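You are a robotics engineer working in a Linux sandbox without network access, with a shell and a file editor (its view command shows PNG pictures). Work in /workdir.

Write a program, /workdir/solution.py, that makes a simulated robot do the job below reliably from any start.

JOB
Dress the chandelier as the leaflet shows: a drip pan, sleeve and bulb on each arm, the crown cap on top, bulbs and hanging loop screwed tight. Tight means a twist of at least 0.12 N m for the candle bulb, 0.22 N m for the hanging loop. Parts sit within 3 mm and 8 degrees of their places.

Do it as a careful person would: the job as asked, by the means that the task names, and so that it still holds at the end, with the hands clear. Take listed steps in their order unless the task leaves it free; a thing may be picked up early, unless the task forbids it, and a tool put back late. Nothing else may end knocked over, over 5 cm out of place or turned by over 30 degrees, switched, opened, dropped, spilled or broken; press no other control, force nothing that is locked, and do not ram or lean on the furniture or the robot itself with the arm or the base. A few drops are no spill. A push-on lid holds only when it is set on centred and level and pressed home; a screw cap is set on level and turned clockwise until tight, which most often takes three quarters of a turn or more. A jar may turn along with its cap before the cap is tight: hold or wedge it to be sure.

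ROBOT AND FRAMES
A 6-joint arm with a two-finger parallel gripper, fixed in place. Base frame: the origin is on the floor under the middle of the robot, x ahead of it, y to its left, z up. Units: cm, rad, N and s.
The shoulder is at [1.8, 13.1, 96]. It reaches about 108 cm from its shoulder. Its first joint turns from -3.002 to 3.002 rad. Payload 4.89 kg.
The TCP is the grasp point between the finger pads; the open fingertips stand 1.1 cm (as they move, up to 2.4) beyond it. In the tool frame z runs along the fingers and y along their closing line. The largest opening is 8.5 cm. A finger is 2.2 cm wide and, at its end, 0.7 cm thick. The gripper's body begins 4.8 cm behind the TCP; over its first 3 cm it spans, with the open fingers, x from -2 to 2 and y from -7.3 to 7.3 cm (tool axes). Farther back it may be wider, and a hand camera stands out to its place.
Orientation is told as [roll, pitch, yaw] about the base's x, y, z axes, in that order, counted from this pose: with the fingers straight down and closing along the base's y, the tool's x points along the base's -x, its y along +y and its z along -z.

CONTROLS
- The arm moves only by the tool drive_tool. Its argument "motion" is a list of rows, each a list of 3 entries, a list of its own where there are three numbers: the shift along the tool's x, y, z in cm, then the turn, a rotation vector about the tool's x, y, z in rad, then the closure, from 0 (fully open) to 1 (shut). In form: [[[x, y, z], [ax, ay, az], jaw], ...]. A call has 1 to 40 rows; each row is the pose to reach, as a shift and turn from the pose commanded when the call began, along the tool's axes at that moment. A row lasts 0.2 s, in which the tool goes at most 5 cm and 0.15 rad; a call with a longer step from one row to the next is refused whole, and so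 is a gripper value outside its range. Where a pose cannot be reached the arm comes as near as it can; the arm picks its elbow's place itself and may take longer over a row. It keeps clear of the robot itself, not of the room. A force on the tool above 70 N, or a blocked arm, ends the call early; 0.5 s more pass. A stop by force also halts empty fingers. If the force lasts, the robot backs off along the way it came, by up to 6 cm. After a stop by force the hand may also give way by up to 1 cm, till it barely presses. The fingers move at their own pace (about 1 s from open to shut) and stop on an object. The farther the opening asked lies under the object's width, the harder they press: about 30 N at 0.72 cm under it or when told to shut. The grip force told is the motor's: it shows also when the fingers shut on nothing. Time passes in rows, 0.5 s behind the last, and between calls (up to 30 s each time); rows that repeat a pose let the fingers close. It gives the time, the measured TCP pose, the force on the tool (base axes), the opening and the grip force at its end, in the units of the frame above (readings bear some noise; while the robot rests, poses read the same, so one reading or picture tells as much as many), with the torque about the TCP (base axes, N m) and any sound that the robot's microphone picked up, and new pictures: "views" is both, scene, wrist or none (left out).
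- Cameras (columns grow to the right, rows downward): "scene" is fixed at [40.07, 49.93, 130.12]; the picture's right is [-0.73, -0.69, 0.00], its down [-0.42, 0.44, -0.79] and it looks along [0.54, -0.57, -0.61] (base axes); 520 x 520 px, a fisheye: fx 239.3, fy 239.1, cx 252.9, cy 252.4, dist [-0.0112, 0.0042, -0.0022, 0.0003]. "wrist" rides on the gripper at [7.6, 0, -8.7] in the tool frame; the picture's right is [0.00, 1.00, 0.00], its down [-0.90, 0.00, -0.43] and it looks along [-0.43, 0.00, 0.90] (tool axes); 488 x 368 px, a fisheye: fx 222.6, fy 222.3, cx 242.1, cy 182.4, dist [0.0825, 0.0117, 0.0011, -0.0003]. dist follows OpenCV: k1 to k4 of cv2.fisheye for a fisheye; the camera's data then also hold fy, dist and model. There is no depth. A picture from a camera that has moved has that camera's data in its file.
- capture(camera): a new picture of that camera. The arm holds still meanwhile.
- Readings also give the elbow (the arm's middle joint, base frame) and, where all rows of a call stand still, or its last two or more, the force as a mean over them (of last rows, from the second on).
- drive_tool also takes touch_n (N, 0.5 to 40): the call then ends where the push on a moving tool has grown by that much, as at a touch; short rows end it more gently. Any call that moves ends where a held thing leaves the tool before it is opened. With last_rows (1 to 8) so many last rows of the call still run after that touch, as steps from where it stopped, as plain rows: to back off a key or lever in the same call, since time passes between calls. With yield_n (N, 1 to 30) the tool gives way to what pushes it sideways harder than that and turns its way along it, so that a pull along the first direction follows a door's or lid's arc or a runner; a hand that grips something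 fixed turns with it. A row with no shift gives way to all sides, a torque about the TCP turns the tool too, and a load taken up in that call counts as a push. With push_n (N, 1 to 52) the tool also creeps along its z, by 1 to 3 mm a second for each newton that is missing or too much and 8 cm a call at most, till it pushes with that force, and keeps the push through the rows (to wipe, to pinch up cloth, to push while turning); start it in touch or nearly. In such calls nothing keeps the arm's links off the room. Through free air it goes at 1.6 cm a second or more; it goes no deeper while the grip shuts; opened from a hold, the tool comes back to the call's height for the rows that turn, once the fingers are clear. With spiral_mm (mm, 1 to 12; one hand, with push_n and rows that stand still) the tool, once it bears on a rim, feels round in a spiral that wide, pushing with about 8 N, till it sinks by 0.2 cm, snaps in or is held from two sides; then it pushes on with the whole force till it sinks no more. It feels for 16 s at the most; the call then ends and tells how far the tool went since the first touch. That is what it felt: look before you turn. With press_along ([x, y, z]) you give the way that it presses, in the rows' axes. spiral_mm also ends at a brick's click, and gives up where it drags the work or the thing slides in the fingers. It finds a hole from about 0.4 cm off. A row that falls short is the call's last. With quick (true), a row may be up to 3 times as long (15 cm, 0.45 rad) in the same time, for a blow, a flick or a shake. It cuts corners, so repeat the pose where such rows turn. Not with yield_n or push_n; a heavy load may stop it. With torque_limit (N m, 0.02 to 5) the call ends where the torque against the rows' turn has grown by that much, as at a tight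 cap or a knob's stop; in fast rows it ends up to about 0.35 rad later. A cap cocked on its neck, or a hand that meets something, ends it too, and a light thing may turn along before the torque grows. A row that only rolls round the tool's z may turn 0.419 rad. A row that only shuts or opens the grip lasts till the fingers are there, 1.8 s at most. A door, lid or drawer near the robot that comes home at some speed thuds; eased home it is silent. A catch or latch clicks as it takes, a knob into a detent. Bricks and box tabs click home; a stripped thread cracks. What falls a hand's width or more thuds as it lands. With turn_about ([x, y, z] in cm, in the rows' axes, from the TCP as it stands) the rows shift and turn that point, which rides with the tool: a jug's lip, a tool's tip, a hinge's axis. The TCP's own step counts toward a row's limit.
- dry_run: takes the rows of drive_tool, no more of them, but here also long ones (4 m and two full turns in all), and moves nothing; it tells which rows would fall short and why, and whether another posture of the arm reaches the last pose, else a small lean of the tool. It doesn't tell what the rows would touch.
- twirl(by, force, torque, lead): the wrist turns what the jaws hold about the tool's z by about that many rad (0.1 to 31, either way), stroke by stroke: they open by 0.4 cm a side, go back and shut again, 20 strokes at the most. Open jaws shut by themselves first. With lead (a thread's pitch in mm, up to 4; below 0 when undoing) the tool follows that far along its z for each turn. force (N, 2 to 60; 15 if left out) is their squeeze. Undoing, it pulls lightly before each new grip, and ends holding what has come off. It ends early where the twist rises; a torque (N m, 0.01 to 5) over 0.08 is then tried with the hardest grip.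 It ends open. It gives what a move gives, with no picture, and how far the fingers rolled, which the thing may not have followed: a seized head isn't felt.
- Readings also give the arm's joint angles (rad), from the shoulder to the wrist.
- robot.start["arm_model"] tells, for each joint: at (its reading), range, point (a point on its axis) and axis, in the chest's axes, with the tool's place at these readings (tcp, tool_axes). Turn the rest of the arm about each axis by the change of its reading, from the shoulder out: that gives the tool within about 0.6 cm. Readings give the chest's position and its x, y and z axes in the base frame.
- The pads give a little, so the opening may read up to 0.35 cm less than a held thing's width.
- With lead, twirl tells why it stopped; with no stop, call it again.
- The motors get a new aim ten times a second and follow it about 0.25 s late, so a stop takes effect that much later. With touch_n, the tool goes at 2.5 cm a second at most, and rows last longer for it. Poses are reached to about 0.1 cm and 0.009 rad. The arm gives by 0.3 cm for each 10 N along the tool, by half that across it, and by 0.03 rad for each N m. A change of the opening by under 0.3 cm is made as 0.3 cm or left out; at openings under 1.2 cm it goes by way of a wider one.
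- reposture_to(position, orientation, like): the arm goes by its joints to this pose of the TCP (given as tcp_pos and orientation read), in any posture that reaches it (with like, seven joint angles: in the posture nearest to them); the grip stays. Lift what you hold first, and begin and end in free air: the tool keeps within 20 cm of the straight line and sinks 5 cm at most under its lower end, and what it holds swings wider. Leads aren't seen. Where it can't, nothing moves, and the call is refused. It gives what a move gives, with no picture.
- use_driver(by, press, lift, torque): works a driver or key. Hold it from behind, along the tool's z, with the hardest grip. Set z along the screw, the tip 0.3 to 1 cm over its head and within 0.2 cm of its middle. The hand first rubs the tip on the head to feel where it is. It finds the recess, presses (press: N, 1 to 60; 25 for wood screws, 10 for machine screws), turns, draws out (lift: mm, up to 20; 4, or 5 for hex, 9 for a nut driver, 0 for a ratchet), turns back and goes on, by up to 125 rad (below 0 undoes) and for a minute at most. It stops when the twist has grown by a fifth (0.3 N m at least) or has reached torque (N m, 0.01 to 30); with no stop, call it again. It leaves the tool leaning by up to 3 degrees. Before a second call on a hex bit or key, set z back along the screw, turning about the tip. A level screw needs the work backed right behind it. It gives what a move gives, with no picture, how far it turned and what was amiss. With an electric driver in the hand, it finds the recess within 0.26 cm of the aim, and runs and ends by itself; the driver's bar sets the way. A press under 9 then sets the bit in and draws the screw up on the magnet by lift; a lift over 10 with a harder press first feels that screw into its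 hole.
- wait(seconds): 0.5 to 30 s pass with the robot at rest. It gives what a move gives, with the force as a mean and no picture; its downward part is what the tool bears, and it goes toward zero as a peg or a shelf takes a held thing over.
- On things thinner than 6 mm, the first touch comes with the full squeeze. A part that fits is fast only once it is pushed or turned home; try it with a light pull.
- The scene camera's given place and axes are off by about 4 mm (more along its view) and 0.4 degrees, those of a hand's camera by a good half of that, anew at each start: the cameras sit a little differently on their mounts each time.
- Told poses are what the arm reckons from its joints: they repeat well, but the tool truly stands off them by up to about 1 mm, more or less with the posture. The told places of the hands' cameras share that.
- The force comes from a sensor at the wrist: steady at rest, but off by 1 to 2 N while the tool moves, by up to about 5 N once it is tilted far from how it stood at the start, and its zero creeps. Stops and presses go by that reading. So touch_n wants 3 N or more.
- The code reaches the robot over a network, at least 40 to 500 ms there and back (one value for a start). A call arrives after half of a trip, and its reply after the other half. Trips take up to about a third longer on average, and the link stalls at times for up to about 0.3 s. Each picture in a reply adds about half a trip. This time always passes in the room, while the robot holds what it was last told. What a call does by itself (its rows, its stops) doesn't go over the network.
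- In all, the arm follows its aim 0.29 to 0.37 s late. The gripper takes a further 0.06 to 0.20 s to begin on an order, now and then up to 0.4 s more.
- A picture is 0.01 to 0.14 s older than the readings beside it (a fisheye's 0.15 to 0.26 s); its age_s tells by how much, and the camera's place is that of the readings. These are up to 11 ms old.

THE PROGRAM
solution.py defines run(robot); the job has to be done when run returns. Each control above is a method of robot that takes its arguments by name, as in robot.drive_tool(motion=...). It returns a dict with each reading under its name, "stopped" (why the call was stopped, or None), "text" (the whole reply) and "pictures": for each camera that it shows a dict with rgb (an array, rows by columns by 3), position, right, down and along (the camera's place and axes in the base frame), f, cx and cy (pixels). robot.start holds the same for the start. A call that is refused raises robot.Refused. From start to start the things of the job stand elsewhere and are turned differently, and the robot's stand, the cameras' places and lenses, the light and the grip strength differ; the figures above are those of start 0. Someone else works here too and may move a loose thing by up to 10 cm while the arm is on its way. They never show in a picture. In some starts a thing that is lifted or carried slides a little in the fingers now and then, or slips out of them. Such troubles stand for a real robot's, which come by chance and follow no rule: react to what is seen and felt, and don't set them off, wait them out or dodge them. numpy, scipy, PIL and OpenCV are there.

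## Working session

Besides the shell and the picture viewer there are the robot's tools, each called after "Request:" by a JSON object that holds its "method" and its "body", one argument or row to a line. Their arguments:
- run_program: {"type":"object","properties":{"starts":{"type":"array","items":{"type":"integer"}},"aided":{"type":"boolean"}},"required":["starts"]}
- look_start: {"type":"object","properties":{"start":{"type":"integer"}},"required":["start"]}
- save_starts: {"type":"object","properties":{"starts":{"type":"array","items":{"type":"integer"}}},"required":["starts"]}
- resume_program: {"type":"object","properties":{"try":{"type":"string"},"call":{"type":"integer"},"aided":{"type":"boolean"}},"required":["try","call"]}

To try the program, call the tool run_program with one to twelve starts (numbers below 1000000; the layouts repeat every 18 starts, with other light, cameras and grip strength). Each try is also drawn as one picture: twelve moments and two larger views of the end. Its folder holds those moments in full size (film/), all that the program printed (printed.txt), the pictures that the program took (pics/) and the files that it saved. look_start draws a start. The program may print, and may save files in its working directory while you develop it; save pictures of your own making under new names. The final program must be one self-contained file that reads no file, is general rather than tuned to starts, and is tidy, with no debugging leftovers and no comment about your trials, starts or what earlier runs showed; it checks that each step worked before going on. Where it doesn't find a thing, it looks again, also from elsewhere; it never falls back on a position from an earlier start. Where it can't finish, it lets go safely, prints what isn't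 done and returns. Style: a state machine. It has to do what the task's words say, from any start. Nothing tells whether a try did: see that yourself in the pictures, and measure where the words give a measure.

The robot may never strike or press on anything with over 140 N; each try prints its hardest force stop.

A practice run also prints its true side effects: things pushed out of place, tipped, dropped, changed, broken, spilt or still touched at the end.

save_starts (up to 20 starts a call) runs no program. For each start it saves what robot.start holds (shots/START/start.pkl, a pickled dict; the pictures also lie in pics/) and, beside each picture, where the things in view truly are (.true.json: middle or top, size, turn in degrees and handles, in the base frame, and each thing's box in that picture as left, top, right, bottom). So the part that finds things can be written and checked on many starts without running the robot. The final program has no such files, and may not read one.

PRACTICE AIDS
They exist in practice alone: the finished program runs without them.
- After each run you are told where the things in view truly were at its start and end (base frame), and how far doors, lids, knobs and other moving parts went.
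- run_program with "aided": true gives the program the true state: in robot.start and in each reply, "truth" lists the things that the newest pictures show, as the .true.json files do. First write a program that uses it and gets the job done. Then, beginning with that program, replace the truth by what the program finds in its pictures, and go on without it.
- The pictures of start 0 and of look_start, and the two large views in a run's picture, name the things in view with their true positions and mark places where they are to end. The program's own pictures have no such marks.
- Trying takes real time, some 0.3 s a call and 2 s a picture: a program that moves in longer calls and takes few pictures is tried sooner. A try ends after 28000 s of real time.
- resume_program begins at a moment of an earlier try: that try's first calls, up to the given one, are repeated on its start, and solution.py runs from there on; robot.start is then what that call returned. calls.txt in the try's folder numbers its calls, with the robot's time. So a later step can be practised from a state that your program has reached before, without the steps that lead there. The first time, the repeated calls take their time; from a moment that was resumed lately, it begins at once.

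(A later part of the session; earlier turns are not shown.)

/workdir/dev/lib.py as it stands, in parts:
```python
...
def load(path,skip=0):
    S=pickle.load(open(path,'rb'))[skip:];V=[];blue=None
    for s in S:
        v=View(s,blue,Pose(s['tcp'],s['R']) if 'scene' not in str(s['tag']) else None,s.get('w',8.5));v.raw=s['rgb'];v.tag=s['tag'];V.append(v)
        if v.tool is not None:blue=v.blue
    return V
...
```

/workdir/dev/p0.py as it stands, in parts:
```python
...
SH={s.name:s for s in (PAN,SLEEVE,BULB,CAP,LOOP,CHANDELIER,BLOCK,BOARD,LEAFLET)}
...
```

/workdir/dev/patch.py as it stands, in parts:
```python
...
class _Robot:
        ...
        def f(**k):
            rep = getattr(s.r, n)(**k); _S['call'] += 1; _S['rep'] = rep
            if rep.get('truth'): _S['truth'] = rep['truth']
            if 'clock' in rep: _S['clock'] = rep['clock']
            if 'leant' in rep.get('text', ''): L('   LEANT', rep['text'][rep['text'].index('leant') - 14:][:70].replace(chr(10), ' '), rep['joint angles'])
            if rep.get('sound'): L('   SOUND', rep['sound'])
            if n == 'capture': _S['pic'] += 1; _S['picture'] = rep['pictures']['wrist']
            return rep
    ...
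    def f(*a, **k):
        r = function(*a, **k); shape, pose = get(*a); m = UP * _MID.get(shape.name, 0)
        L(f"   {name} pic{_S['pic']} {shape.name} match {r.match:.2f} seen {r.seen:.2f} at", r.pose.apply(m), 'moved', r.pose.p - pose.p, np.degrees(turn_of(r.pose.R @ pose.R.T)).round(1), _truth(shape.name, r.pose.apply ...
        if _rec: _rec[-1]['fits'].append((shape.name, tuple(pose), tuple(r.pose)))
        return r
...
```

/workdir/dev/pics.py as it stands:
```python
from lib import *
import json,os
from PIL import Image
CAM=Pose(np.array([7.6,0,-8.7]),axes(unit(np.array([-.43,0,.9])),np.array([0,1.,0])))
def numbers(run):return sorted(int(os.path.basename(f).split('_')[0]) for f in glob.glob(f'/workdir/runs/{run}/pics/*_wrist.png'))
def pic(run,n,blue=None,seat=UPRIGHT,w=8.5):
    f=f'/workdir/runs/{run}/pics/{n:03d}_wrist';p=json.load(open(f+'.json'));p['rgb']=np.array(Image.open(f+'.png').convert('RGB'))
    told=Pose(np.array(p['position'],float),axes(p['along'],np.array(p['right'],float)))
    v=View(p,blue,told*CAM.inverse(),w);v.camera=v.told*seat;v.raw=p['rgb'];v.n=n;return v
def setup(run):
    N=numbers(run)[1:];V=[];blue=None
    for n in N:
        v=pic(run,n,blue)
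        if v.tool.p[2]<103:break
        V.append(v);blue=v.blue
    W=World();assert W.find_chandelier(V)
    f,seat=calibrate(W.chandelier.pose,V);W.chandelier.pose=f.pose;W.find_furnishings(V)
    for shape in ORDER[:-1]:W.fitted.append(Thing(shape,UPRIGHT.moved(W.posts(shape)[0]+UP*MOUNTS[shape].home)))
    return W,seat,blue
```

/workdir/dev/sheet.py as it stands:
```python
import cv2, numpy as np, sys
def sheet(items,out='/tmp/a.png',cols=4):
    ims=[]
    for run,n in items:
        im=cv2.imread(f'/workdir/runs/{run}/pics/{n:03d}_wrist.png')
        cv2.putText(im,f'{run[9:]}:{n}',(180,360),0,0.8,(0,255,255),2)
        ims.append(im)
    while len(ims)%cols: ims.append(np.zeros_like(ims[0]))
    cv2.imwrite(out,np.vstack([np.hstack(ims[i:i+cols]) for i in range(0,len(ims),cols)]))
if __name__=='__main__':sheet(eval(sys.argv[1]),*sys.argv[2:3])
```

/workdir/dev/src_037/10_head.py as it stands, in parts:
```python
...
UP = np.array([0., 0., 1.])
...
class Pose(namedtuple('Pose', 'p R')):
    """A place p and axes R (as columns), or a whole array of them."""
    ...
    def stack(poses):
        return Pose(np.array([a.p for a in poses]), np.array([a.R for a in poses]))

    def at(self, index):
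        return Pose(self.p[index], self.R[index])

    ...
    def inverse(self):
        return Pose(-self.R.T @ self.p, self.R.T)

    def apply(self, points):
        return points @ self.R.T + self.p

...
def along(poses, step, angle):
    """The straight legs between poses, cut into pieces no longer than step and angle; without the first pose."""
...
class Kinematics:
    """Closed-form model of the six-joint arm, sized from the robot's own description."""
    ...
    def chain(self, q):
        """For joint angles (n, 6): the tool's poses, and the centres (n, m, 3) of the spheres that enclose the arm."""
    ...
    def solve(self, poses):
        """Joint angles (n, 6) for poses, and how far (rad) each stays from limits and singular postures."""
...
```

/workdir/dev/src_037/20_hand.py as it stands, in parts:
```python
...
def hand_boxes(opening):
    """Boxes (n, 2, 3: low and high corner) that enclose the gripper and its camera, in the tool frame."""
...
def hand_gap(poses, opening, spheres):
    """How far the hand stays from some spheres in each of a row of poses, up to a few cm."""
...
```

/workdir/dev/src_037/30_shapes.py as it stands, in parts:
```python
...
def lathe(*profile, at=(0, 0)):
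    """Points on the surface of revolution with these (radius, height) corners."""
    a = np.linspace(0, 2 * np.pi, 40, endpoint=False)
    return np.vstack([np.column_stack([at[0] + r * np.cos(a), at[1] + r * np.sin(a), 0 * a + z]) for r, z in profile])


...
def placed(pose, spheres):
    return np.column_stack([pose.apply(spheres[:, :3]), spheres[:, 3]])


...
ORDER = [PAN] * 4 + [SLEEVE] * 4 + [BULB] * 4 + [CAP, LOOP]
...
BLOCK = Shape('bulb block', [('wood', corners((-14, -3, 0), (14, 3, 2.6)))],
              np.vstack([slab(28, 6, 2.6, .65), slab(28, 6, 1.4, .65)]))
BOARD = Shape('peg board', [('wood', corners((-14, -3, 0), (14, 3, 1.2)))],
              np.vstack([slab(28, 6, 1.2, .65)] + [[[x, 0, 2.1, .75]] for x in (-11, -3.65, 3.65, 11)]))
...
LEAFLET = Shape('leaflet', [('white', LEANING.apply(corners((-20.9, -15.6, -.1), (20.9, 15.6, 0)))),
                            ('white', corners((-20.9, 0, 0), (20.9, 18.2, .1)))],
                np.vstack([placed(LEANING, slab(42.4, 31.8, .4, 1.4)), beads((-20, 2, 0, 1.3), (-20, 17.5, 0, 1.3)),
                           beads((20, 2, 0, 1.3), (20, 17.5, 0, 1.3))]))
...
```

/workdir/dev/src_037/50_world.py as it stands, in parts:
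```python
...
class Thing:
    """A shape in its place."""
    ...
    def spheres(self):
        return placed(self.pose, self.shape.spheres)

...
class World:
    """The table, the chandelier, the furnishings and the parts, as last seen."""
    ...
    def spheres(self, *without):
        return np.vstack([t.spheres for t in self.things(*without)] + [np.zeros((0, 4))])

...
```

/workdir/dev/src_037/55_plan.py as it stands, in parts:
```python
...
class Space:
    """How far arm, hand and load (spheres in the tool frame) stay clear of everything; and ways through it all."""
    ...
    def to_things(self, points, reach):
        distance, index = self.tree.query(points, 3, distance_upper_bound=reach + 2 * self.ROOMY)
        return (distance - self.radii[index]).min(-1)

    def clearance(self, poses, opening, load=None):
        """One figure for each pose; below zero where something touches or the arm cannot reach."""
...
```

```bash
cd /workdir/runs; for s in 122 14 32 50; do echo "#### $s"; grep -h "seat\|MISHAP\|pick aside" 038_start$s/log.txt | cut -c1-250; grep -n -A16 "pick aside.*92\.[234].*-1[89]" 038_start$s/log.txt | cut -c1-250; done; ls 038_start122
```

```text
#### 122
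   seat [ 0.04  0.13 -0.13] [-1.09  1.    3.91] chandelier [ 86.45 -19.87  74.  ] loose 14 pics 8 awkward [('hanging loop', array([ 85.78, -54.7 ,  74.99])), ('candle bulb', array([ 76.44, -25.98,  75.73])), ('candle bulb', array([ 77.7 , -15.59,  75
   pick aside=True cost 0.9 h 0.7 w 2.6 pitch 120 open 4.4 at [ 85.78 -54.7   74.99]
   pick aside=True cost 4.4 h 7.2 w 3.3 pitch 40 open 5.1 at [ 76.44 -25.98  75.73]
   pick aside=True cost 6.3 h 0.3 w 1.3 pitch 90 open 3.1 at [ 77.7  -15.59  75.73]
   pick aside=True cost 6.8 h 6.0 w 2.5 pitch -3 open 3.2 at [ 92.32 -18.93  78.37]
!! MISHAP approach Mishap('the fingers touched something on the way to the candle sleeve')
93:   pick aside=True cost 6.8 h 6.0 w 2.5 pitch -3 open 3.2 at [ 92.32 -18.93  78.37]
94-   #76 n3 [ 78.38 -63.76  83.7 ] e [-0.04  0.   -0.03] [ 0 -4 -2] F [ 0.2 -0.8  0.1] T [0.08 0.04 0.05] w 3.15 0.0 
95-   #77 n20 [ 72.34 -58.5  105.75] e [-0.04 -0.03  0.05] [0 0 0] F [-0.3 -0.6  0.4] T [ 0.05 -0.01  0.05] w 3.15 0.1 
96-   #78 n39 [ 94.76 -32.34  97.9 ] e [-0.05  0.01 -0.08] [1 4 2] F [-0.6 -1.   0.8] T [ 0.08 -0.05  0.05] w 3.15 0.1 
97-   #79 n19 [100.72 -16.56  93.84] e [-0.04  0.05  0.02] [3 1 1] F [-1.  -0.9  0.5] T [ 0.08 -0.13  0.04] w 3.15 0.1 
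98-   #80 n9 [ 97.85 -17.33  85.07] e [-0.04  0.03  0.08] [-1  1 -2] F [-0.2 -0.1  0.1] T [ 0.01 -0.01  0.03] w 3.15 0.0 
99-   near pic18 candle sleeve match 0.94 seen 1.00 at [ 92.39 -18.96  78.27] moved [ 0.07 -0.04 -0.1 ] [-0.1  0.1 -0. ] T[92.4, -19.0, 78.3] -27.0 0 d=[ 0.01 -0.04  0.03]
100-   #82 n23 touch_ [ 93.22 -19.75  84.  ] e [ 0.41 -0.32  1.61] [-41 -16 -18] F [-0.9  0.4  2.1] T [-0.02 -0.02  0.01] w 3.15 0.5 row 20: the force on the tool changed by as much a
101-!! MISHAP approach Mishap('the fingers touched something on the way to the candle sleeve')
102-== finish call 82 clock 294.9 candle sleeve fitted 0 
103-   #83 n17 touch_ [ 97.94 -17.88  85.2 ] e [ 0.06 -0.08  0.2 ] [16 10 -2] F [-0.1  0.1  0.3] T [-0.03 -0.01  0.01] w 3.15 0.1 
104-   cpu 4
#### 14
   seat [0.05 0.21 0.  ] [-0.85 -1.73  0.78] chandelier [ 86.48 -19.93  74.  ] loose 13 pics 29 awkward [('hanging loop', array([ 85.81, -54.7 ,  74.99])), ('candle bulb', array([ 76.44, -26.02,  75.73])), ('candle bulb', array([ 77.7 , -15.59,  75.7
   pick aside=True cost 0.9 h 0.7 w 2.6 pitch 120 open 4.4 at [ 85.81 -54.7   74.99]
   pick aside=True cost 4.4 h 7.2 w 3.3 pitch 40 open 5.1 at [ 76.44 -26.02  75.73]
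   pick aside=True cost 6.3 h 0.3 w 1.3 pitch 91 open 3.1 at [ 77.7  -15.59  75.73]
   pick aside=True cost 6.4 h 6.0 w 2.5 pitch -3 open 3.2 at [ 92.33 -18.97  78.43]
121:   pick aside=True cost 6.4 h 6.0 w 2.5 pitch -3 open 3.2 at [ 92.33 -18.97  78.43]
122-   #125 n3 [67.67 -3.64 83.71] e [-0.04 -0.01  0.08] [1 2 5] F [1.3 2.3 0.2] T [-0.28  0.14 -0.11] w 3.19 0.1 
123-   #126 n8 [67.66 -3.64 90.72] e [-0.01  0.    0.01] [0 0 0] F [1.1 2.5 0.3] T [-0.29  0.12 -0.11] w 3.19 0.1 
124-   #127 n39 [91.07 -5.95 94.86] e [-0.   -0.01 -0.09] [-5  0  1] F [0.8 3.  0.9] T [-0.32  0.08 -0.11] w 3.19 0.1 
125-   #128 n38 [101.76  -5.94  95.83] e [-0.03 -0.08 -0.02] [-5  1  3] F [1.1 3.6 1.4] T [-0.3   0.14 -0.16] w 3.19 0.0 
126-   #129 n16 [ 97.69 -19.41  85.57] e [-0.05 -0.11  0.  ] [-2 -1 -2] F [0.5 1.6 0.1] T [-0.19  0.06  0.  ] w 3.19 0.0 
127-   near pic39 candle sleeve match 0.94 seen 1.00 at [ 92.38 -18.99  78.29] moved [ 0.07 -0.04 -0.15] [-0.4 -0.3 -0. ] T[92.4, -19.0, 78.3] -27.0 0 d=[ 0.02 -0.01  0.01]
128-   #131 n31 touch_ [ 92.72 -19.42  82.01] e [-0.03  0.01 -0.  ] [0 1 2] F [ 0.5 -0.7 -0.4] T [0.09 0.06 0.  ] w 3.19 0.1 
129-== grip call 131 clock 521.1 candle sleeve fitted 0 
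130-   near pic40 candle sleeve match 0.65 seen 0.39 at [ 92.61 -19.    78.28] moved [ 0.21 -0.02 -0.  ] [-0.2  0.4 -0. ] T[92.6, -19.0, 78.3] -27.0 3 d=[-0.01 -0.    0.02]
131-   #133 n4 touch_ [ 93.02 -19.39  82.  ] e [ 0.01  0.04 -0.01] [ 5 -4  2] F [ 0.4 -0.5 -0.1] T [ 0.07  0.06 -0.01] w 3.19 0.1 
132-   #134 n3 [ 92.99 -19.39  82.  ] e [-0.02  0.04 -0.01] [3 0 3] F [-0.1  0.1  0.1] T [-0.01 -0.01 -0.01] w 2.43 18.0 
133-   #135 n19 touch_ [ 98.27 -18.41  85.96] e [ 0.04 -0.02 -0.04] [4 2 1] F [ 0.2  0.7 -0.1] T [-0.07  0.01  0.01] w 2.43 18.5 
134-== carry call 135 clock 530.7 candle sleeve fitted 0 
135-   #136 n4 [ 98.47 -17.69  88.2 ] e [0.   0.06 0.05] [-4 -2 -3] F [ 0.1  0.6 -0.6] T [-0.06 -0.01  0.01] w 2.43 17.6 
136-   #137 n39 [ 85.33 -13.25 112.33] e [-0.1   0.22 -0.02] [-7 -3 -5] F [ 1.1  1.  -0.4] T [-0.11  0.11 -0.02] w 2.43 18.5 
137-   #138 n18 [ 75.82  -9.88 118.67] e [-0.05  0.22 -0.03] [-2  0  1] F [1.3 1.6 0.7] T [-0.16  0.19 -0.04] w 2.43 18.2 
#### 32
   seat [ 0.01 -0.25  0.47] [ 2.53 -0.45 -0.98] chandelier [ 86.49 -19.9   74.  ] loose 14 pics 8 awkward [('hanging loop', array([ 85.83, -54.76,  74.99])), ('candle bulb', array([ 76.48, -25.99,  75.73])), ('candle bulb', array([ 77.73, -15.6 ,  75
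   pick aside=True cost 0.9 h 0.7 w 2.6 pitch 120 open 4.4 at [ 85.83 -54.76  74.99]
   pick aside=True cost 4.5 h 7.2 w 3.3 pitch 40 open 5.1 at [ 76.48 -25.99  75.73]
   pick aside=True cost 6.3 h 0.3 w 1.3 pitch 60 open 2.0 at [ 77.73 -15.6   75.73]
   pick aside=True cost 7.1 h 6.0 w 2.5 pitch -2 open 3.2 at [ 92.36 -18.96  78.38]
90:   pick aside=True cost 7.1 h 6.0 w 2.5 pitch -2 open 3.2 at [ 92.36 -18.96  78.38]
91-   #73 n3 [ 78.81 -60.27  83.32] e [-0.08 -0.01 -0.07] [ 3  5 -7] F [ 0.5  0.  -1.1] T [-0.04 -0.02 -0.05] w 3.24 0.0 
92-   #74 n39 [ 97.98 -36.01 100.43] e [-0.12  0.15  0.06] [-1  0  5] F [ 0.7 -0.1 -0.7] T [-0.01  0.05 -0.08] w 3.24 0.1 
93-   #75 n24 [100.44 -16.7  112.  ] e [-0.23  0.17  0.05] [3 0 6] F [ 0.8 -0.4 -0.5] T [ 0.02  0.07 -0.06] w 3.24 0.0 
94-   #76 n18 [ 97.9  -17.95  84.95] e [-0.16  0.05 -0.01] [-1  0  7] F [-0.1  0.5 -0.1] T [-0.06 -0.02 -0.04] w 3.24 0.0 
95-   near pic18 candle sleeve match 0.95 seen 1.00 at [ 92.39 -19.1   78.32] moved [ 0.02 -0.14 -0.06] [ 0.1  0.1 -0. ] T[92.4, -19.0, 78.3] -27.0 0 d=[ 0.01  0.1  -0.02]
96-   #78 n25 touch_ [ 92.88 -19.61  82.75] e [ 0.    0.05 -0.01] [-3 -1 -3] F [ 0.3 -0.7  0. ] T [ 0.11  0.03 -0.03] w 3.24 0.0 
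97-== grip call 78 clock 276.7 candle sleeve fitted 0 
98-   near pic19 candle sleeve match 0.92 seen 0.46 at [ 92.4  -19.02  78.3 ] moved [ 0.01  0.08 -0.02] [-0.1  0.1  0. ] T[92.4, -19.0, 78.3] -27.0 0 d=[-0.    0.02 -0.  ]
99-   #80 n3 [ 92.92 -19.6   82.82] e [0.04 0.06 0.06] [-3 -1 -3] F [ 0.6 -0.8  0. ] T [ 0.13  0.08 -0.03] w 2.43 20.8 
100-   #81 n17 touch_ [ 98.18 -17.36  86.7 ] e [-0.03  0.06  0.01] [-4  1 -1] F [ 0.1 -0.1  0.1] T [ 0.02  0.03 -0.01] w 2.43 20.5 
101-== carry call 81 clock 283.1 candle sleeve fitted 0 
102-   #82 n39 [ 82.77  -8.17 113.23] e [-0.04 -0.11 -0.02] [ 6 -2 -5] F [ 0.3 -0.4 -0.6] T [ 0.06  0.05 -0.03] w 2.43 20.1 
103-   #83 n15 [ 74.12  -4.58 120.14] e [-0.04 -0.15 -0.02] [ 4  3 -2] F [-0.1  0.5 -0.5] T [-0.07  0.01 -0.03] w 2.43 19.9 
104-   #84 n26 [74.22 -4.39 88.17] e [0.06 0.04 0.01] [ 1 -1 -4] F [-0.1  0.3 -0.3] T [-0.03 -0.03 -0.02] w 2.43 20.9 
105-== set_down call 84 clock 301.2 candle sleeve fitted 0 
106-   #85 n14 touch_ [74.19 -4.38 83.19] e [0.03 0.05 0.03] [ 1 -1 -4] F [ 0.2 -0.3  0.2] T [ 0.06  0.03 -0.02] w 2.43 20.1 
#### 50
   seat [0.41 0.01 0.22] [-0.4   2.12  2.71] chandelier [ 86.55 -19.96  74.  ] loose 14 pics 22 awkward [('hanging loop', array([ 85.94, -54.72,  74.99])), ('candle bulb', array([ 76.54, -26.06,  75.73])), ('candle bulb', array([ 77.79, -15.65,  75.7
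   pick aside=True cost 0.9 h 0.7 w 2.6 pitch 120 open 4.4 at [ 85.94 -54.72  74.99]
   pick aside=True cost 4.5 h 7.2 w 3.3 pitch 39 open 5.1 at [ 76.54 -26.06  75.73]
   pick aside=True cost 6.5 h 0.3 w 1.3 pitch 91 open 3.1 at [ 77.79 -15.65  75.73]
   pick aside=True cost 7.3 h 6.0 w 2.5 pitch -2 open 3.2 at [ 92.43 -19.    78.39]
111:   pick aside=True cost 7.3 h 6.0 w 2.5 pitch -2 open 3.2 at [ 92.43 -19.    78.39]
112-   #108 n3 [ 80.73 -63.67  83.5 ] e [ 0.12 -0.04  0.14] [0 2 0] F [ 0.2  0.2 -1.7] T [-0.05 -0.06 -0.07] w 3.24 0.0 
113-   #109 n23 [ 74.63 -58.43 105.45] e [-0.01  0.05 -0.05] [0 0 0] F [-0.2  0.1 -1.6] T [-0.04 -0.12 -0.07] w 3.21 0.0 
114-   #110 n39 [ 95.65 -31.09  97.99] e [-0.07  0.12 -0.07] [-3 -1  5] F [ 0.2 -0.4 -0.9] T [ 0.03 -0.02 -0.02] w 3.21 0.0 
115-   #111 n19 [101.03 -15.31  94.5 ] e [-0.16  0.11 -0.07] [-3  3  4] F [-0.1 -0.2 -0.9] T [ 0.   -0.04 -0.03] w 3.21 0.1 
116-   #112 n6 [ 97.7  -16.75  84.16] e [-0.16  0.1  -0.12] [-1 -4  8] F [ 0.8 -0.1 -1. ] T [0.01 0.11 0.  ] w 3.21 0.1 
117-   near pic32 candle sleeve match 0.93 seen 0.81 at [ 92.51 -19.04  78.31] moved [ 0.07 -0.05 -0.07] [-0.   0.1  0. ] T[92.4, -19.0, 78.3] -27.0 0 d=[-0.11  0.04 -0.01]
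118-   #114 n25 touch_ [ 93.02 -19.65  82.61] e [-0.01  0.04  0.  ] [-3  1 -1] F [ 0.1 -0.6 -0.4] T [ 0.1   0.03 -0.01] w 3.21 0.1 
119-== grip call 114 clock 429.8 candle sleeve fitted 0 
120-   near pic33 candle sleeve match 0.39 seen 0.71 at [ 92.71 -19.06  78.31] moved [ 0.19 -0.02 -0.01] [-0.1  0.2  0. ] T[92.7, -19.0, 78.3] -27.0 5 d=[-0.01  0.06 -0.01]
121-   #116 n3 [ 93.03 -19.65  82.66] e [-0.    0.04  0.05] [-2 -1 -1] F [ 0.4 -0.2 -0.5] T [0.05 0.07 0.  ] w 2.43 16.6 
122-   #117 n16 touch_ [ 98.   -17.79  86.16] e [-0.01  0.05 -0.06] [-3  6 -8] F [ 0.1 -0.1 -1.3] T [ 0.    0.01 -0.02] w 2.43 16.4 
123-== carry call 117 clock 436.5 candle sleeve fitted 0 
124-   #118 n39 [ 85.78  -9.7  103.93] e [-0.06 -0.05 -0.03] [-4 -1  5] F [ 1.1 -0.2 -1.1] T [ 0.04  0.16 -0.03] w 2.43 16.4 
125-   #119 n23 [ 73.94  -4.63 110.03] e [-0.04 -0.17  0.04] [1 0 3] F [ 0.5  0.2 -1. ] T [-0.02  0.06 -0.02] w 2.43 17.1 
126-   #120 n18 [73.94 -4.56 88.03] e [-0.04 -0.1   0.04] [1 0 3] F [ 0.5 -0.4 -0.7] T [0.06 0.08 0.01] w 2.43 16.7 
127-== set_down call 120 clock 455.0 candle sleeve fitted 0 
calls.txt
film
film.png
log.txt
pick18.pkl
pick35.pkl
pick56.pkl
pick75.pkl
pics
printed.txt
rec.pkl
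solution.py
```

```bash
cd /workdir/dev; cat > r2.py <<'E'
from p0 import *
def loadpick(f):
    d=pickle.load(open(f,'rb'));W=World()
    T=[Thing(SH[n],Pose(*p)) for n,p in d['things']]
    W.chandelier=T[0];W.furnishings=[t for t in T if t.shape in (BLOCK,BOARD,LEAFLET)];W.loose=[t for t in T if t.shape in ORDER]
    W.table=Pose(*d['table'][0]);W.half=d['table'][1]
    return W,Kinematics(d['start']),Pose(*d['pick'][0]),d['pick'][1],[Pose(*p) for p in d['pick'][2]],[Pose(*p) for p in d['pick'][3]]
dense=np.column_stack([lathe(*[(1.26,z) for z in np.linspace(0,7.12,30)]),np.zeros(1200)])
if __name__=='__main__':
  for s in (122,14,32,50):
    fs=sorted(glob.glob(f'/workdir/runs/038_start{s}/pick*.pkl'),key=lambda f:int(f.split('pick')[-1][:-4]))
    W,K,pose,op,empty,laden=loadpick(fs[-1])
    t=min(W.loose,key=lambda t:np.linalg.norm(t.middle-(92.4,-19,78.3)))
    P=Pose.stack([pose]+along([pose]+empty,.25,.02))
    print(s,len(empty),op,'z',pose.R[:,2],'y',pose.R[:,1])
    a=hand_gap(P,op,placed(t.pose,dense));b=hand_gap(P,op,t.spheres);c=Space(K,W,t).clearance(P,op)
    loc=[P.at(i).inverse().apply(t.pose.apply(UP*7.12)) for i in range(len(a))]
    for i in range(0,min(len(a),20)):print('  ',P.p[i],'true %.2f model %.2f rest %.2f'%(a[i],b[i],c[i]),loc[i])
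E
python3 r2.py
```

```text
122 4 3.2 z [-0.11   0.002 -0.994] y [ 0.895  0.435 -0.098]
   [ 92.733 -19.403  82.486] true 0.24 model 0.25 rest 0.19 [ 0.574 -0.109  0.588]
   [ 92.798 -19.444  82.719] true 0.22 model 0.24 rest 0.19 [ 0.634 -0.13   0.821]
   [ 92.863 -19.485  82.951] true 0.20 model 0.22 rest 0.18 [ 0.699 -0.15   1.052]
   [ 92.928 -19.526  83.184] true 0.18 model 0.20 rest 0.17 [ 0.768 -0.172  1.283]
   [ 92.993 -19.567  83.417] true 0.15 model 0.18 rest 0.14 [ 0.841 -0.193  1.512]
   [ 93.058 -19.608  83.649] true 0.13 model 0.16 rest 0.11 [ 0.918 -0.215  1.74 ]
   [ 93.082 -19.616  83.779] true 0.13 model 0.15 rest 0.15 [ 0.956 -0.218  1.861]
   [ 93.105 -19.625  83.908] true 0.12 model 0.15 rest 0.14 [ 0.996 -0.222  1.981]
   [ 93.129 -19.634  84.038] true 0.12 model 0.14 rest 0.08 [ 1.038 -0.226  2.101]
   [ 93.254 -19.457  84.086] true -0.07 model -0.02 rest 0.09 [ 0.928 -0.415  2.17 ]
   [ 93.378 -19.28   84.134] true -0.08 model -0.13 rest 0.08 [ 0.819 -0.605  2.238]
   [ 93.503 -19.104  84.182] true -0.04 model -0.12 rest 0.08 [ 0.71  -0.796  2.304]
   [ 93.628 -18.927  84.229] true 0.01 model -0.06 rest 0.09 [ 0.601 -0.988  2.367]
   [ 93.753 -18.75   84.277] true 0.05 model -0.00 rest 0.10 [ 0.493 -1.181  2.429]
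   [ 93.877 -18.573  84.325] true 0.08 model 0.03 rest 0.12 [ 0.386 -1.374  2.489]
   [ 94.114 -18.502  84.364] true 0.11 model 0.05 rest 0.13 [ 0.438 -1.639  2.528]
   [ 94.35  -18.43   84.404] true 0.14 model 0.08 rest 0.14 [ 0.489 -1.905  2.561]
   [ 94.586 -18.359  84.443] true 0.16 model 0.09 rest 0.18 [ 0.54  -2.171  2.59 ]
   [ 94.823 -18.288  84.482] true 0.18 model 0.11 rest 0.25 [ 0.59  -2.439  2.613]
   [ 95.059 -18.216  84.521] true 0.20 model 0.13 rest 0.34 [ 0.64  -2.707  2.631]
14 10 3.2 z [-0.114  0.004 -0.993] y [ 0.889  0.447 -0.1  ]
   [ 92.714 -19.443  82.153] true 0.23 model 0.22 rest 0.19 [ 0.552 -0.108  0.192]
   [ 92.806 -19.504  82.377] true 0.21 model 0.23 rest 0.17 [ 0.641 -0.14   0.416]
   [ 92.897 -19.565  82.601] true 0.18 model 0.20 rest 0.14 [ 0.736 -0.17   0.638]
   [ 92.989 -19.626  82.825] true 0.15 model 0.17 rest 0.14 [ 0.838 -0.2    0.857]
   [ 93.08  -19.687  83.049] true 0.12 model 0.14 rest 0.14 [ 0.946 -0.229  1.074]
   [ 93.172 -19.748  83.273] true 0.09 model 0.12 rest 0.16 [ 1.061 -0.257  1.288]
   [ 93.264 -19.809  83.497] true 0.08 model 0.09 rest 0.15 [ 1.182 -0.285  1.498]
   [ 93.187 -19.798  83.669] true 0.16 model 0.18 rest 0.13 [ 1.155 -0.197  1.655]
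   [ 93.262 -19.804  83.751] true 0.13 model 0.14 rest 0.14 [ 1.222 -0.239  1.727]
   [ 93.336 -19.809  83.832] true 0.09 model 0.11 rest 0.12 [ 1.29  -0.279  1.798]
   [ 93.411 -19.815  83.914] true 0.07 model 0.09 rest 0.11 [ 1.36  -0.318  1.869]
   [ 93.486 -19.82   83.996] true 0.07 model 0.09 rest 0.11 [ 1.432 -0.356  1.938]
   [ 93.601 -19.804  84.032] true 0.01 model 0.07 rest 0.08 [ 1.507 -0.44   1.965]
   [ 93.717 -19.787  84.067] true -0.02 model 0.09 rest 0.08 [ 1.584 -0.522  1.991]
   [ 93.832 -19.771  84.102] true 0.00 model 0.07 rest 0.10 [ 1.664 -0.602  2.016]
   [ 93.948 -19.754  84.137] true -0.06 model 0.01 rest 0.15 [ 1.746 -0.682  2.04 ]
   [ 93.879 -19.805  83.957] true -0.01 model 0.05 rest 0.27 [ 1.732 -0.62   1.849]
   [ 93.81  -19.856  83.776] true 0.05 model 0.11 rest 0.26 [ 1.716 -0.561  1.657]
   [ 93.741 -19.907  83.595] true 0.06 model 0.17 rest 0.24 [ 1.701 -0.506  1.465]
   [ 93.672 -19.958  83.414] true 0.07 model 0.23 rest 0.23 [ 1.684 -0.454  1.271]
32 6 3.2 z [-0.104 -0.007 -0.995] y [ 0.898  0.43  -0.097]
   [ 92.837 -19.502  82.822] true 0.24 model 0.26 rest 0.20 [ 0.657 -0.107  0.914]
   [ 92.893 -19.605  82.956] true 0.25 model 0.28 rest 0.19 [ 0.786 -0.095  1.041]
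   [ 92.949 -19.709  83.089] true 0.27 model 0.27 rest 0.19 [ 0.92  -0.082  1.162]
   [ 93.005 -19.812  83.223] true 0.27 model 0.24 rest 0.20 [ 1.058 -0.068  1.28 ]
   [ 93.062 -19.916  83.357] true 0.26 model 0.24 rest 0.20 [ 1.201 -0.053  1.393]
   [ 93.118 -20.02   83.491] true 0.30 model 0.25 rest 0.18 [ 1.347 -0.038  1.501]
   [ 93.174 -20.123  83.625] true 0.30 model 0.29 rest 0.17 [ 1.498 -0.021  1.605]
   [ 93.269 -20.044  83.443] true 0.28 model 0.30 rest 0.15 [ 1.478 -0.142  1.423]
   [ 93.365 -19.965  83.262] true 0.17 model 0.18 rest 0.14 [ 1.454 -0.265  1.245]
   [ 93.46  -19.887  83.08 ] true 0.04 model 0.06 rest 0.12 [ 1.428 -0.393  1.07 ]
   [ 93.675 -20.008  83.103] true -0.02 model 0.13 rest 0.09 [ 1.649 -0.527  1.074]
   [ 93.891 -20.13   83.126] true 0.04 model 0.04 rest -0.06 [ 1.872 -0.658  1.072]
   [ 94.106 -20.252  83.148] true 0.09 model 0.10 rest -0.06 [ 2.097 -0.787  1.063]
   [ 94.322 -20.374  83.171] true 0.18 model 0.28 rest 0.06 [ 2.323 -0.913  1.047]
   [ 94.382 -20.264  83.373] true 0.12 model 0.25 rest 0.08 [ 2.294 -0.967  1.266]
   [ 94.442 -20.154  83.575] true 0.08 model 0.20 rest 0.10 [ 2.268 -1.023  1.484]
   [ 94.503 -20.044  83.777] true 0.06 model 0.13 rest 0.10 [ 2.243 -1.08   1.702]
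   [ 94.563 -19.934  83.98 ] true 0.03 model 0.07 rest 0.15 [ 2.22  -1.139  1.92 ]
   [ 94.623 -19.824  84.182] true -0.04 model 0.05 rest 0.20 [ 2.198 -1.2    2.137]
   [ 94.819 -19.719  84.287] true 0.05 model 0.05 rest 0.15 [ 2.22  -1.42   2.265]
50 5 3.2 z [-0.105 -0.012 -0.994] y [ 0.901  0.422 -0.101]
   [ 92.944 -19.646  82.685] true 0.24 model 0.26 rest 0.20 [ 0.773 -0.11   0.768]
   [ 92.996 -19.676  82.886] true 0.22 model 0.25 rest 0.21 [ 0.825 -0.126  0.965]
   [ 93.048 -19.706  83.087] true 0.20 model 0.23 rest 0.18 [ 0.882 -0.143  1.161]
   [ 93.1   -19.735  83.289] true 0.19 model 0.21 rest 0.16 [ 0.942 -0.16   1.355]
   [ 93.153 -19.765  83.49 ] true 0.17 model 0.19 rest 0.14 [ 1.007 -0.178  1.548]
   [ 93.205 -19.795  83.692] true 0.15 model 0.17 rest 0.13 [ 1.075 -0.197  1.741]
   [ 93.257 -19.824  83.893] true 0.13 model 0.15 rest 0.12 [ 1.148 -0.216  1.931]
   [ 93.309 -19.838  83.92 ] true 0.11 model 0.13 rest 0.09 [ 1.195 -0.244  1.955]
   [ 93.361 -19.852  83.947] true 0.10 model 0.11 rest 0.07 [ 1.242 -0.271  1.978]
   [ 93.412 -19.866  83.974] true 0.08 model 0.09 rest 0.06 [ 1.289 -0.299  2.002]
   [ 93.407 -19.8    84.14 ] true 0.08 model 0.12 rest 0.03 [ 1.225 -0.293  2.18 ]
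   [ 93.561 -19.628  84.199] true -0.02 model -0.02 rest 0.04 [ 1.131 -0.516  2.266]
   [ 93.714 -19.456  84.258] true 0.04 model -0.04 rest 0.04 [ 1.036 -0.741  2.347]
   [ 93.868 -19.284  84.318] true 0.10 model 0.02 rest 0.05 [ 0.941 -0.967  2.423]
   [ 94.022 -19.111  84.377] true 0.15 model 0.08 rest 0.06 [ 0.847 -1.195  2.495]
   [ 94.175 -18.939  84.436] true 0.19 model 0.10 rest 0.03 [ 0.751 -1.424  2.563]
   [ 94.329 -18.767  84.495] true 0.24 model 0.14 rest 0.02 [ 0.656 -1.655  2.627]
   [ 94.483 -18.595  84.554] true 0.29 model 0.20 rest 0.04 [ 0.561 -1.887  2.686]
   [ 94.637 -18.423  84.613] true 0.33 model 0.23 rest 0.07 [ 0.466 -2.12   2.74 ]
   [ 94.79  -18.251  84.672] true 0.37 model 0.28 rest 0.12 [ 0.37  -2.354  2.79 ]
```

```bash
cd /workdir/dev; cat > r3.py <<'E'
from r2 import *
def parts(S,poses,opening):
    q,slack=S.kinematics.solve(poses);(p,R),arm=S.kinematics.chain(q)
    out=[]
    boxes=hand_boxes(opening)
    for i in range(len(q)):
        local=(S.spheres[:,:3]-p[i])@R[i]
        d=np.abs(local[:,None]-boxes.mean(1))-(boxes[:,1]-boxes[:,0])/2
        g=np.linalg.norm(np.maximum(d,0),axis=2)+np.minimum(d.max(2),0)-S.spheres[:,3:4]
        a=(S.to_things(arm[i],7.)-Kinematics.RADII)
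        o=np.argsort(g.min(0))[:3]
        out.append('slack %.2f arm %.2f(%d) '%(.6+60*slack[i],a.min(),a.argmin())+' '.join('b%d %.2f %s'%(b,g[:,b].min(),np.round(local[g[:,b].argmin()],1)) for b in o))
    return out
if __name__=='__main__':
  for s in (122,32):
    fs=sorted(glob.glob(f'/workdir/runs/038_start{s}/pick*.pkl'),key=lambda f:int(f.split('pick')[-1][:-4]))
    W,K,pose,op,empty,laden=loadpick(fs[-1])
    t=min(W.loose,key=lambda t:np.linalg.norm(t.middle-(92.4,-19,78.3)))
    P=Pose.stack([pose]+along([pose]+empty,.5,.02))
    for p,l in zip(P.p,parts(Space(K,W,t),P,op)):print(p,l)
E
python3 r3.py
```

```text
[ 92.733 -19.403  82.486] slack 2.20 arm 0.19(37) b8 0.20 [-2.5 -4.9 -8.1] b7 0.21 [ 2.5 -6.2 -2.9] b9 0.24 [ 2.6 -6.4 -5.3]
[ 92.841 -19.471  82.874] slack 2.96 arm 0.20(37) b9 0.19 [ 2.5 -6.5 -4.9] b7 0.26 [ 2.5 -6.3 -3.3] b8 0.27 [-2.5 -4.9 -7.6]
[ 92.95  -19.54   83.262] slack 3.60 arm 0.23(37) b9 0.16 [ 2.5 -6.6 -5.4] b7 0.28 [ 2.5 -6.4 -2.9] b8 0.33 [-2.6 -4.8 -6.8]
[ 93.058 -19.608  83.649] slack 4.14 arm 0.29(37) b9 0.11 [ 2.5 -6.8 -5.8] b7 0.35 [ 2.5 -6.5 -3.4] b6 0.35 [-2.8 -4.6 -4.7]
[ 93.082 -19.616  83.779] slack 6.85 arm 0.22(37) b9 0.15 [ 2.5 -6.9 -7.4] b6 0.32 [-2.7 -4.7 -5. ] b8 0.35 [-2.7 -4.8 -5.4]
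[ 93.105 -19.625  83.908] slack 9.15 arm 0.15(37) b9 0.14 [ -1.9  -5.5 -10.3] b6 0.27 [-2.7 -4.7 -4.8] b8 0.33 [-2.7 -4.7 -4.8]
[ 93.129 -19.634  84.038] slack 11.19 arm 0.08(37) b9 0.08 [ -1.9  -5.5 -10.1] b6 0.23 [-2.7 -4.7 -4.7] b8 0.31 [-2.7 -4.7 -4.7]
[ 93.378 -19.28   84.134] slack 9.14 arm 0.22(37) b9 0.08 [ -1.8  -5.9 -10.3] b10 0.32 [ 4.  -2.5 -9.5] b6 0.41 [-2.8 -5.1 -4.6]
[ 93.628 -18.927  84.229] slack 6.81 arm 0.37(37) b9 0.09 [ -1.9  -6.2 -10.2] b10 0.28 [ 4.  -2.4 -8.1] b7 0.69 [ 2.4 -7.1 -2.9]
[ 93.877 -18.573  84.325] slack 4.02 arm 0.54(37) b9 0.12 [ -2.   -6.6 -10.2] b10 0.23 [ 3.9 -2.4 -6.4] b7 0.93 [ 2.3 -7.4 -2.8]
[ 94.324 -18.438  84.399] slack 4.93 arm 0.72(37) b9 0.13 [ -2.   -6.8 -10.2] b10 0.43 [ 4.  -2.8 -6.3] b7 1.18 [-3.  -6.2 -4.9]
[ 94.77  -18.303  84.473] slack 5.76 arm 0.90(37) b9 0.23 [ -2.   -7.1 -10.2] b10 0.71 [ 4.  -3.1 -6.3] b8 1.23 [  3.6  -4.3 -10.4]
[ 95.217 -18.168  84.547] slack 6.53 arm 1.08(37) b9 0.41 [ -2.   -7.4 -10.2] b10 1.02 [ 4.  -3.5 -6.3] b8 1.23 [  3.6  -4.5 -10.4]
[ 95.663 -18.034  84.621] slack 7.25 arm 1.27(37) b9 0.63 [ -2.   -7.6 -10.3] b8 1.26 [  3.7  -4.6 -10.2] b10 1.35 [ 4.  -3.8 -6.4]
[ 96.109 -17.899  84.695] slack 7.92 arm 1.46(37) b9 0.87 [ -2.2  -7.8 -10.1] b8 1.31 [  3.7  -4.9 -10.2] b10 1.68 [ 4.1 -4.2 -6.4]
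[ 96.556 -17.764  84.77 ] slack 8.54 arm 1.65(37) b9 1.11 [ -2.3  -8.1 -10.1] b8 1.38 [  3.7  -5.  -10. ] b6 1.74 [ 4.2 -4.5 -4.8]
[ 97.002 -17.629  84.844] slack 9.12 arm 1.84(37) b9 1.37 [ -2.3  -8.4 -10.2] b8 1.49 [  3.7  -5.3 -10.1] b6 1.77 [ 4.2 -4.9 -4.9]
[ 97.448 -17.494  84.918] slack 9.65 arm 2.04(37) b8 1.63 [ 3.8 -5.5 -9.8] b9 1.63 [ -2.3  -8.6 -10.3] b6 1.85 [ 4.2 -5.3 -5. ]
[ 97.895 -17.359  84.992] slack 10.15 arm 2.23(37) b8 1.79 [ 3.7 -5.8 -9.9] b9 1.80 [  3.6  -6.  -10.5] b6 1.99 [ 4.3 -5.7 -5.1]
[ 92.837 -19.502  82.822] slack 2.80 arm 0.20(37) b8 0.21 [-2.5 -4.8 -7.7] b9 0.23 [ 2.6 -6.4 -5. ] b7 0.26 [ 2.5 -6.3 -3.4]
[ 92.893 -19.605  82.956] slack 2.99 arm 0.19(37) b9 0.23 [ 2.6 -6.5 -4.8] b8 0.26 [-2.6 -4.8 -7.1] b7 0.31 [ 2.5 -6.3 -3.2]
[ 92.949 -19.709  83.089] slack 3.16 arm 0.19(37) b9 0.24 [ 2.6 -6.6 -5.5] b8 0.28 [-2.6 -4.7 -6.1] b6 0.29 [-2.7 -4.6 -4.8]
[ 93.005 -19.812  83.223] slack 3.29 arm 0.20(37) b9 0.22 [ 2.6 -6.9 -7.8] b6 0.27 [-2.7 -4.6 -4.6] b8 0.29 [-2.7 -4.7 -5. ]
[ 93.062 -19.916  83.357] slack 3.39 arm 0.21(37) b9 0.20 [ 2.5 -7.  -7.6] b6 0.22 [-2.7 -4.7 -4.8] b8 0.28 [-2.7 -4.7 -4.8]
[ 93.118 -20.02   83.491] slack 3.47 arm 0.23(37) b9 0.18 [ 2.5 -7.2 -8.3] b6 0.20 [-2.6 -4.7 -4.6] b8 0.28 [-2.6 -4.8 -5. ]
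[ 93.174 -20.123  83.625] slack 3.51 arm 0.25(37) b9 0.17 [ 2.4 -7.2 -8.2] b6 0.17 [-2.6 -4.8 -4.8] b8 0.27 [-2.6 -4.8 -4.8]
[ 93.269 -20.044  83.443] slack 3.63 arm 0.18(37) b9 0.15 [ 2.4 -7.3 -7.5] b6 0.22 [-2.7 -4.4 -1.6] b10 0.41 [ 4.1 -2.5 -9.1]
[ 93.365 -19.965  83.262] slack 3.76 arm 0.14(37) b9 0.16 [ 2.4 -7.2 -6. ] b6 0.25 [-2.7 -4.6 -1.7] b10 0.34 [ 4.  -2.6 -8.9]
[ 93.46  -19.887  83.08 ] slack 3.89 arm 0.12(37) b9 0.18 [ 2.4 -7.3 -5.3] b10 0.29 [ 3.9 -2.6 -8.3] b6 0.29 [-2.7 -4.8 -1.8]
[ 93.747 -20.049  83.11 ] slack 5.11 arm 0.25(37) b6 0.03 [-2.5 -5.  -1.7] b9 0.45 [ 2.6 -7.5 -6.2] b10 0.48 [ 4.1 -2.6 -8.4]
[ 94.035 -20.211  83.141] slack 6.22 arm 0.37(37) b6 -0.08 [-2.2 -5.1 -1.7] b7 0.35 [-2.2 -5.4 -2.9] b9 0.44 [ -2.2  -6.9 -10.4]
[ 94.322 -20.374  83.171] slack 7.25 arm 0.50(37) b6 0.06 [-1.8 -5.2 -1.3] b7 0.08 [-2.  -5.5 -2.9] b9 0.22 [-2.1 -5.9 -5. ]
[ 94.422 -20.191  83.508] slack 7.18 arm 0.55(37) b7 0.08 [-2.  -5.7 -3. ] b9 0.19 [ -2.   -7.1 -10. ] b6 0.24 [-1.8 -5.5 -1.4]
[ 94.523 -20.007  83.845] slack 7.09 arm 0.63(37) b7 0.11 [-2.  -5.9 -3. ] b9 0.18 [ -1.8  -7.3 -10. ] b6 0.43 [-1.9 -5.7 -1.4]
[ 94.623 -19.824  84.182] slack 6.98 arm 0.73(37) b7 0.20 [-2.  -6.2 -3.1] b9 0.21 [-2.1 -6.4 -4.7] b6 0.64 [-1.9 -5.9 -1.5]
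[ 94.898 -19.677  84.329] slack 6.05 arm 0.93(37) b9 0.13 [-2.  -6.7 -4.7] b7 0.32 [-1.9 -6.4 -3. ] b6 0.93 [-1.8 -6.2 -1.4]
[ 95.172 -19.53   84.476] slack 5.03 arm 1.13(37) b9 0.06 [-1.9 -6.9 -5. ] b7 0.51 [-1.8 -6.7 -2.9] b10 1.14 [ 4.6 -3.2 -7.1]
[ 95.447 -19.383  84.623] slack 3.89 arm 1.34(37) b9 0.09 [-1.8 -7.2 -4.9] b7 0.73 [-1.7 -6.9 -2.9] b10 1.31 [ 4.7 -3.3 -7. ]
[ 95.721 -19.236  84.77 ] slack 2.61 arm 1.54(37) b9 0.23 [-1.7 -7.4 -4.9] b7 0.98 [-1.6 -7.2 -2.8] b10 1.49 [ 4.8 -3.4 -6.4]
[ 95.996 -19.089  84.917] slack 1.11 arm 1.75(37) b9 0.42 [-1.6 -7.6 -4.8] b7 1.24 [-1.5 -7.5 -2.8] b10 1.68 [ 4.8 -3.7 -6.7]
[ 96.34  -18.907  84.924] slack 2.27 arm 1.88(37) b9 0.72 [-1.7 -7.9 -4.9] b7 1.56 [-1.6 -7.8 -2.9] b8 1.86 [  4.2  -4.9 -10. ]
[ 96.684 -18.725  84.932] slack 3.31 arm 2.00(37) b9 1.01 [-1.7 -8.2 -4.6] b7 1.88 [-1.6 -8.1 -3. ] b8 1.89 [  4.2  -5.2 -10.1]
[ 97.029 -18.543  84.939] slack 4.27 arm 2.13(37) b9 1.31 [-1.7 -8.5 -4.7] b8 1.92 [  4.2  -5.2 -10. ] b7 2.21 [-1.6 -8.4 -3.1]
[ 97.373 -18.361  84.947] slack 5.15 arm 2.26(37) b9 1.61 [-1.8 -8.8 -4.8] b8 1.97 [  4.2  -5.5 -10. ] b12 2.48 [ 7.3  2.9 -5.7]
[ 97.717 -18.179  84.955] slack 5.98 arm 2.39(37) b9 1.91 [-1.9 -9.1 -5. ] b8 2.04 [  4.1  -5.7 -10.2] b12 2.35 [ 7.3  2.5 -5.7]
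[ 98.062 -17.997  84.962] slack 6.75 arm 2.52(37) b9 2.09 [  3.8  -6.4 -10.8] b8 2.14 [ 4.1 -5.9 -9.9] b12 2.26 [ 7.3  2.2 -5.7]
```

```bash
cd /workdir/dev; cat ../runs/037_start123/printed.txt; python3 -c "
import pics
N=pics.numbers('037_start123');print([n for n in N if 690<=n<=850])"; sed -n 700,775p ../runs/037_start123/calls.txt | tr '\n' ';'; python3 sheet.py "[('037_start123',n) for n in __import__('pics').numbers('037_start123') if 798<=n<=836][:12]"
```

```text
carry: stopped in row 32: the held thing left the tool; the commanded pose is now the measured one
approach: the fingers touched something on the way to the hanging loop
check: the hanging loop does not sit on its post
study: the hanging loop cannot be made out
choose: no hanging loop is within reach
choose: no hanging loop is within reach
choose: no hanging loop is within reach
choose: no hanging loop is within reach
choose: no hanging loop is within reach
choose: no hanging loop is within reach
choose: no hanging loop is within reach
choose: no hanging loop is within reach
choose: no hanging loop is within reach
choose: no hanging loop is within reach
Not done: a hanging loop is not on.
[698, 702, 704, 712, 718, 725, 727, 776, 781, 783, 789, 796, 802, 804, 812, 819, 825, 827, 829, 832, 835, 838, 840, 842, 844, 846, 848, 850]
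700 2429.9 s drive_tool;701 2434.2 s drive_tool;702 2435.3 s drive_tool;703 2436.4 s drive_tool;704 2437.5 s drive_tool;705 2438.7 s drive_tool;706 2439.7 s drive_tool;707 2440.7 s drive_tool;708 2441.6 s drive_tool;709 2442.5 s drive_tool;710 2444.0 s drive_tool;711 2444.9 s drive_tool;712 2445.8 s drive_tool;713 2446.7 s drive_tool;714 2450.2 s drive_tool;715 2450.3 s capture;716 2452.8 s drive_tool;717 2458.8 s drive_tool;718 2459.9 s drive_tool;719 2460.0 s capture;720 2467.0 s drive_tool;721 2467.1 s capture;722 2469.0 s drive_tool;723 2474.5 s drive_tool;724 2483.2 s drive_tool;725 2485.7 s drive_tool;726 2490.8 s drive_tool;727 2490.8 s capture;728 2492.8 s drive_tool;729 2494.1 s drive_tool;730 2498.4 s drive_tool;731 2500.5 s drive_tool;732 2502.2 s drive_tool;733 2505.3 s drive_tool;734 2505.4 s capture;735 2507.5 s drive_tool;736 2510.9 s drive_tool;737 2519.4 s drive_tool;738 2522.0 s drive_tool;739 2524.1 s drive_tool;740 2524.2 s capture;741 2529.2 s drive_tool;742 2529.2 s capture;743 2531.4 s drive_tool;744 2533.7 s drive_tool;745 2537.0 s drive_tool;746 2545.7 s drive_tool;747 2553.2 s drive_tool;748 2561.7 s drive_tool;749 2564.0 s drive_tool;750 2564.1 s capture;751 2566.2 s drive_tool;752 2567.7 s drive_tool;753 2569.2 s drive_tool;754 2582.7 s drive_tool;755 2584.4 s drive_tool;756 2587.5 s drive_tool;757 2587.7 s capture;758 2591.8 s drive_tool;759 2600.3 s drive_tool;760 2606.8 s drive_tool;761 2609.7 s drive_tool;762 2609.8 s capture;763 2616.6 s drive_tool;764 2616.7 s capture;765 2622.3 s drive_tool;766 2622.4 s capture;767 2631.9 s drive_tool;768 2639.4 s drive_tool;769 2639.5 s capture;770 2646.1 s drive_tool;771 2650.2 s drive_tool;772 2650.3 s capture;773 2653.5 s drive_tool;774 2659.5 s drive_tool;775 2659.6 s capture;
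```

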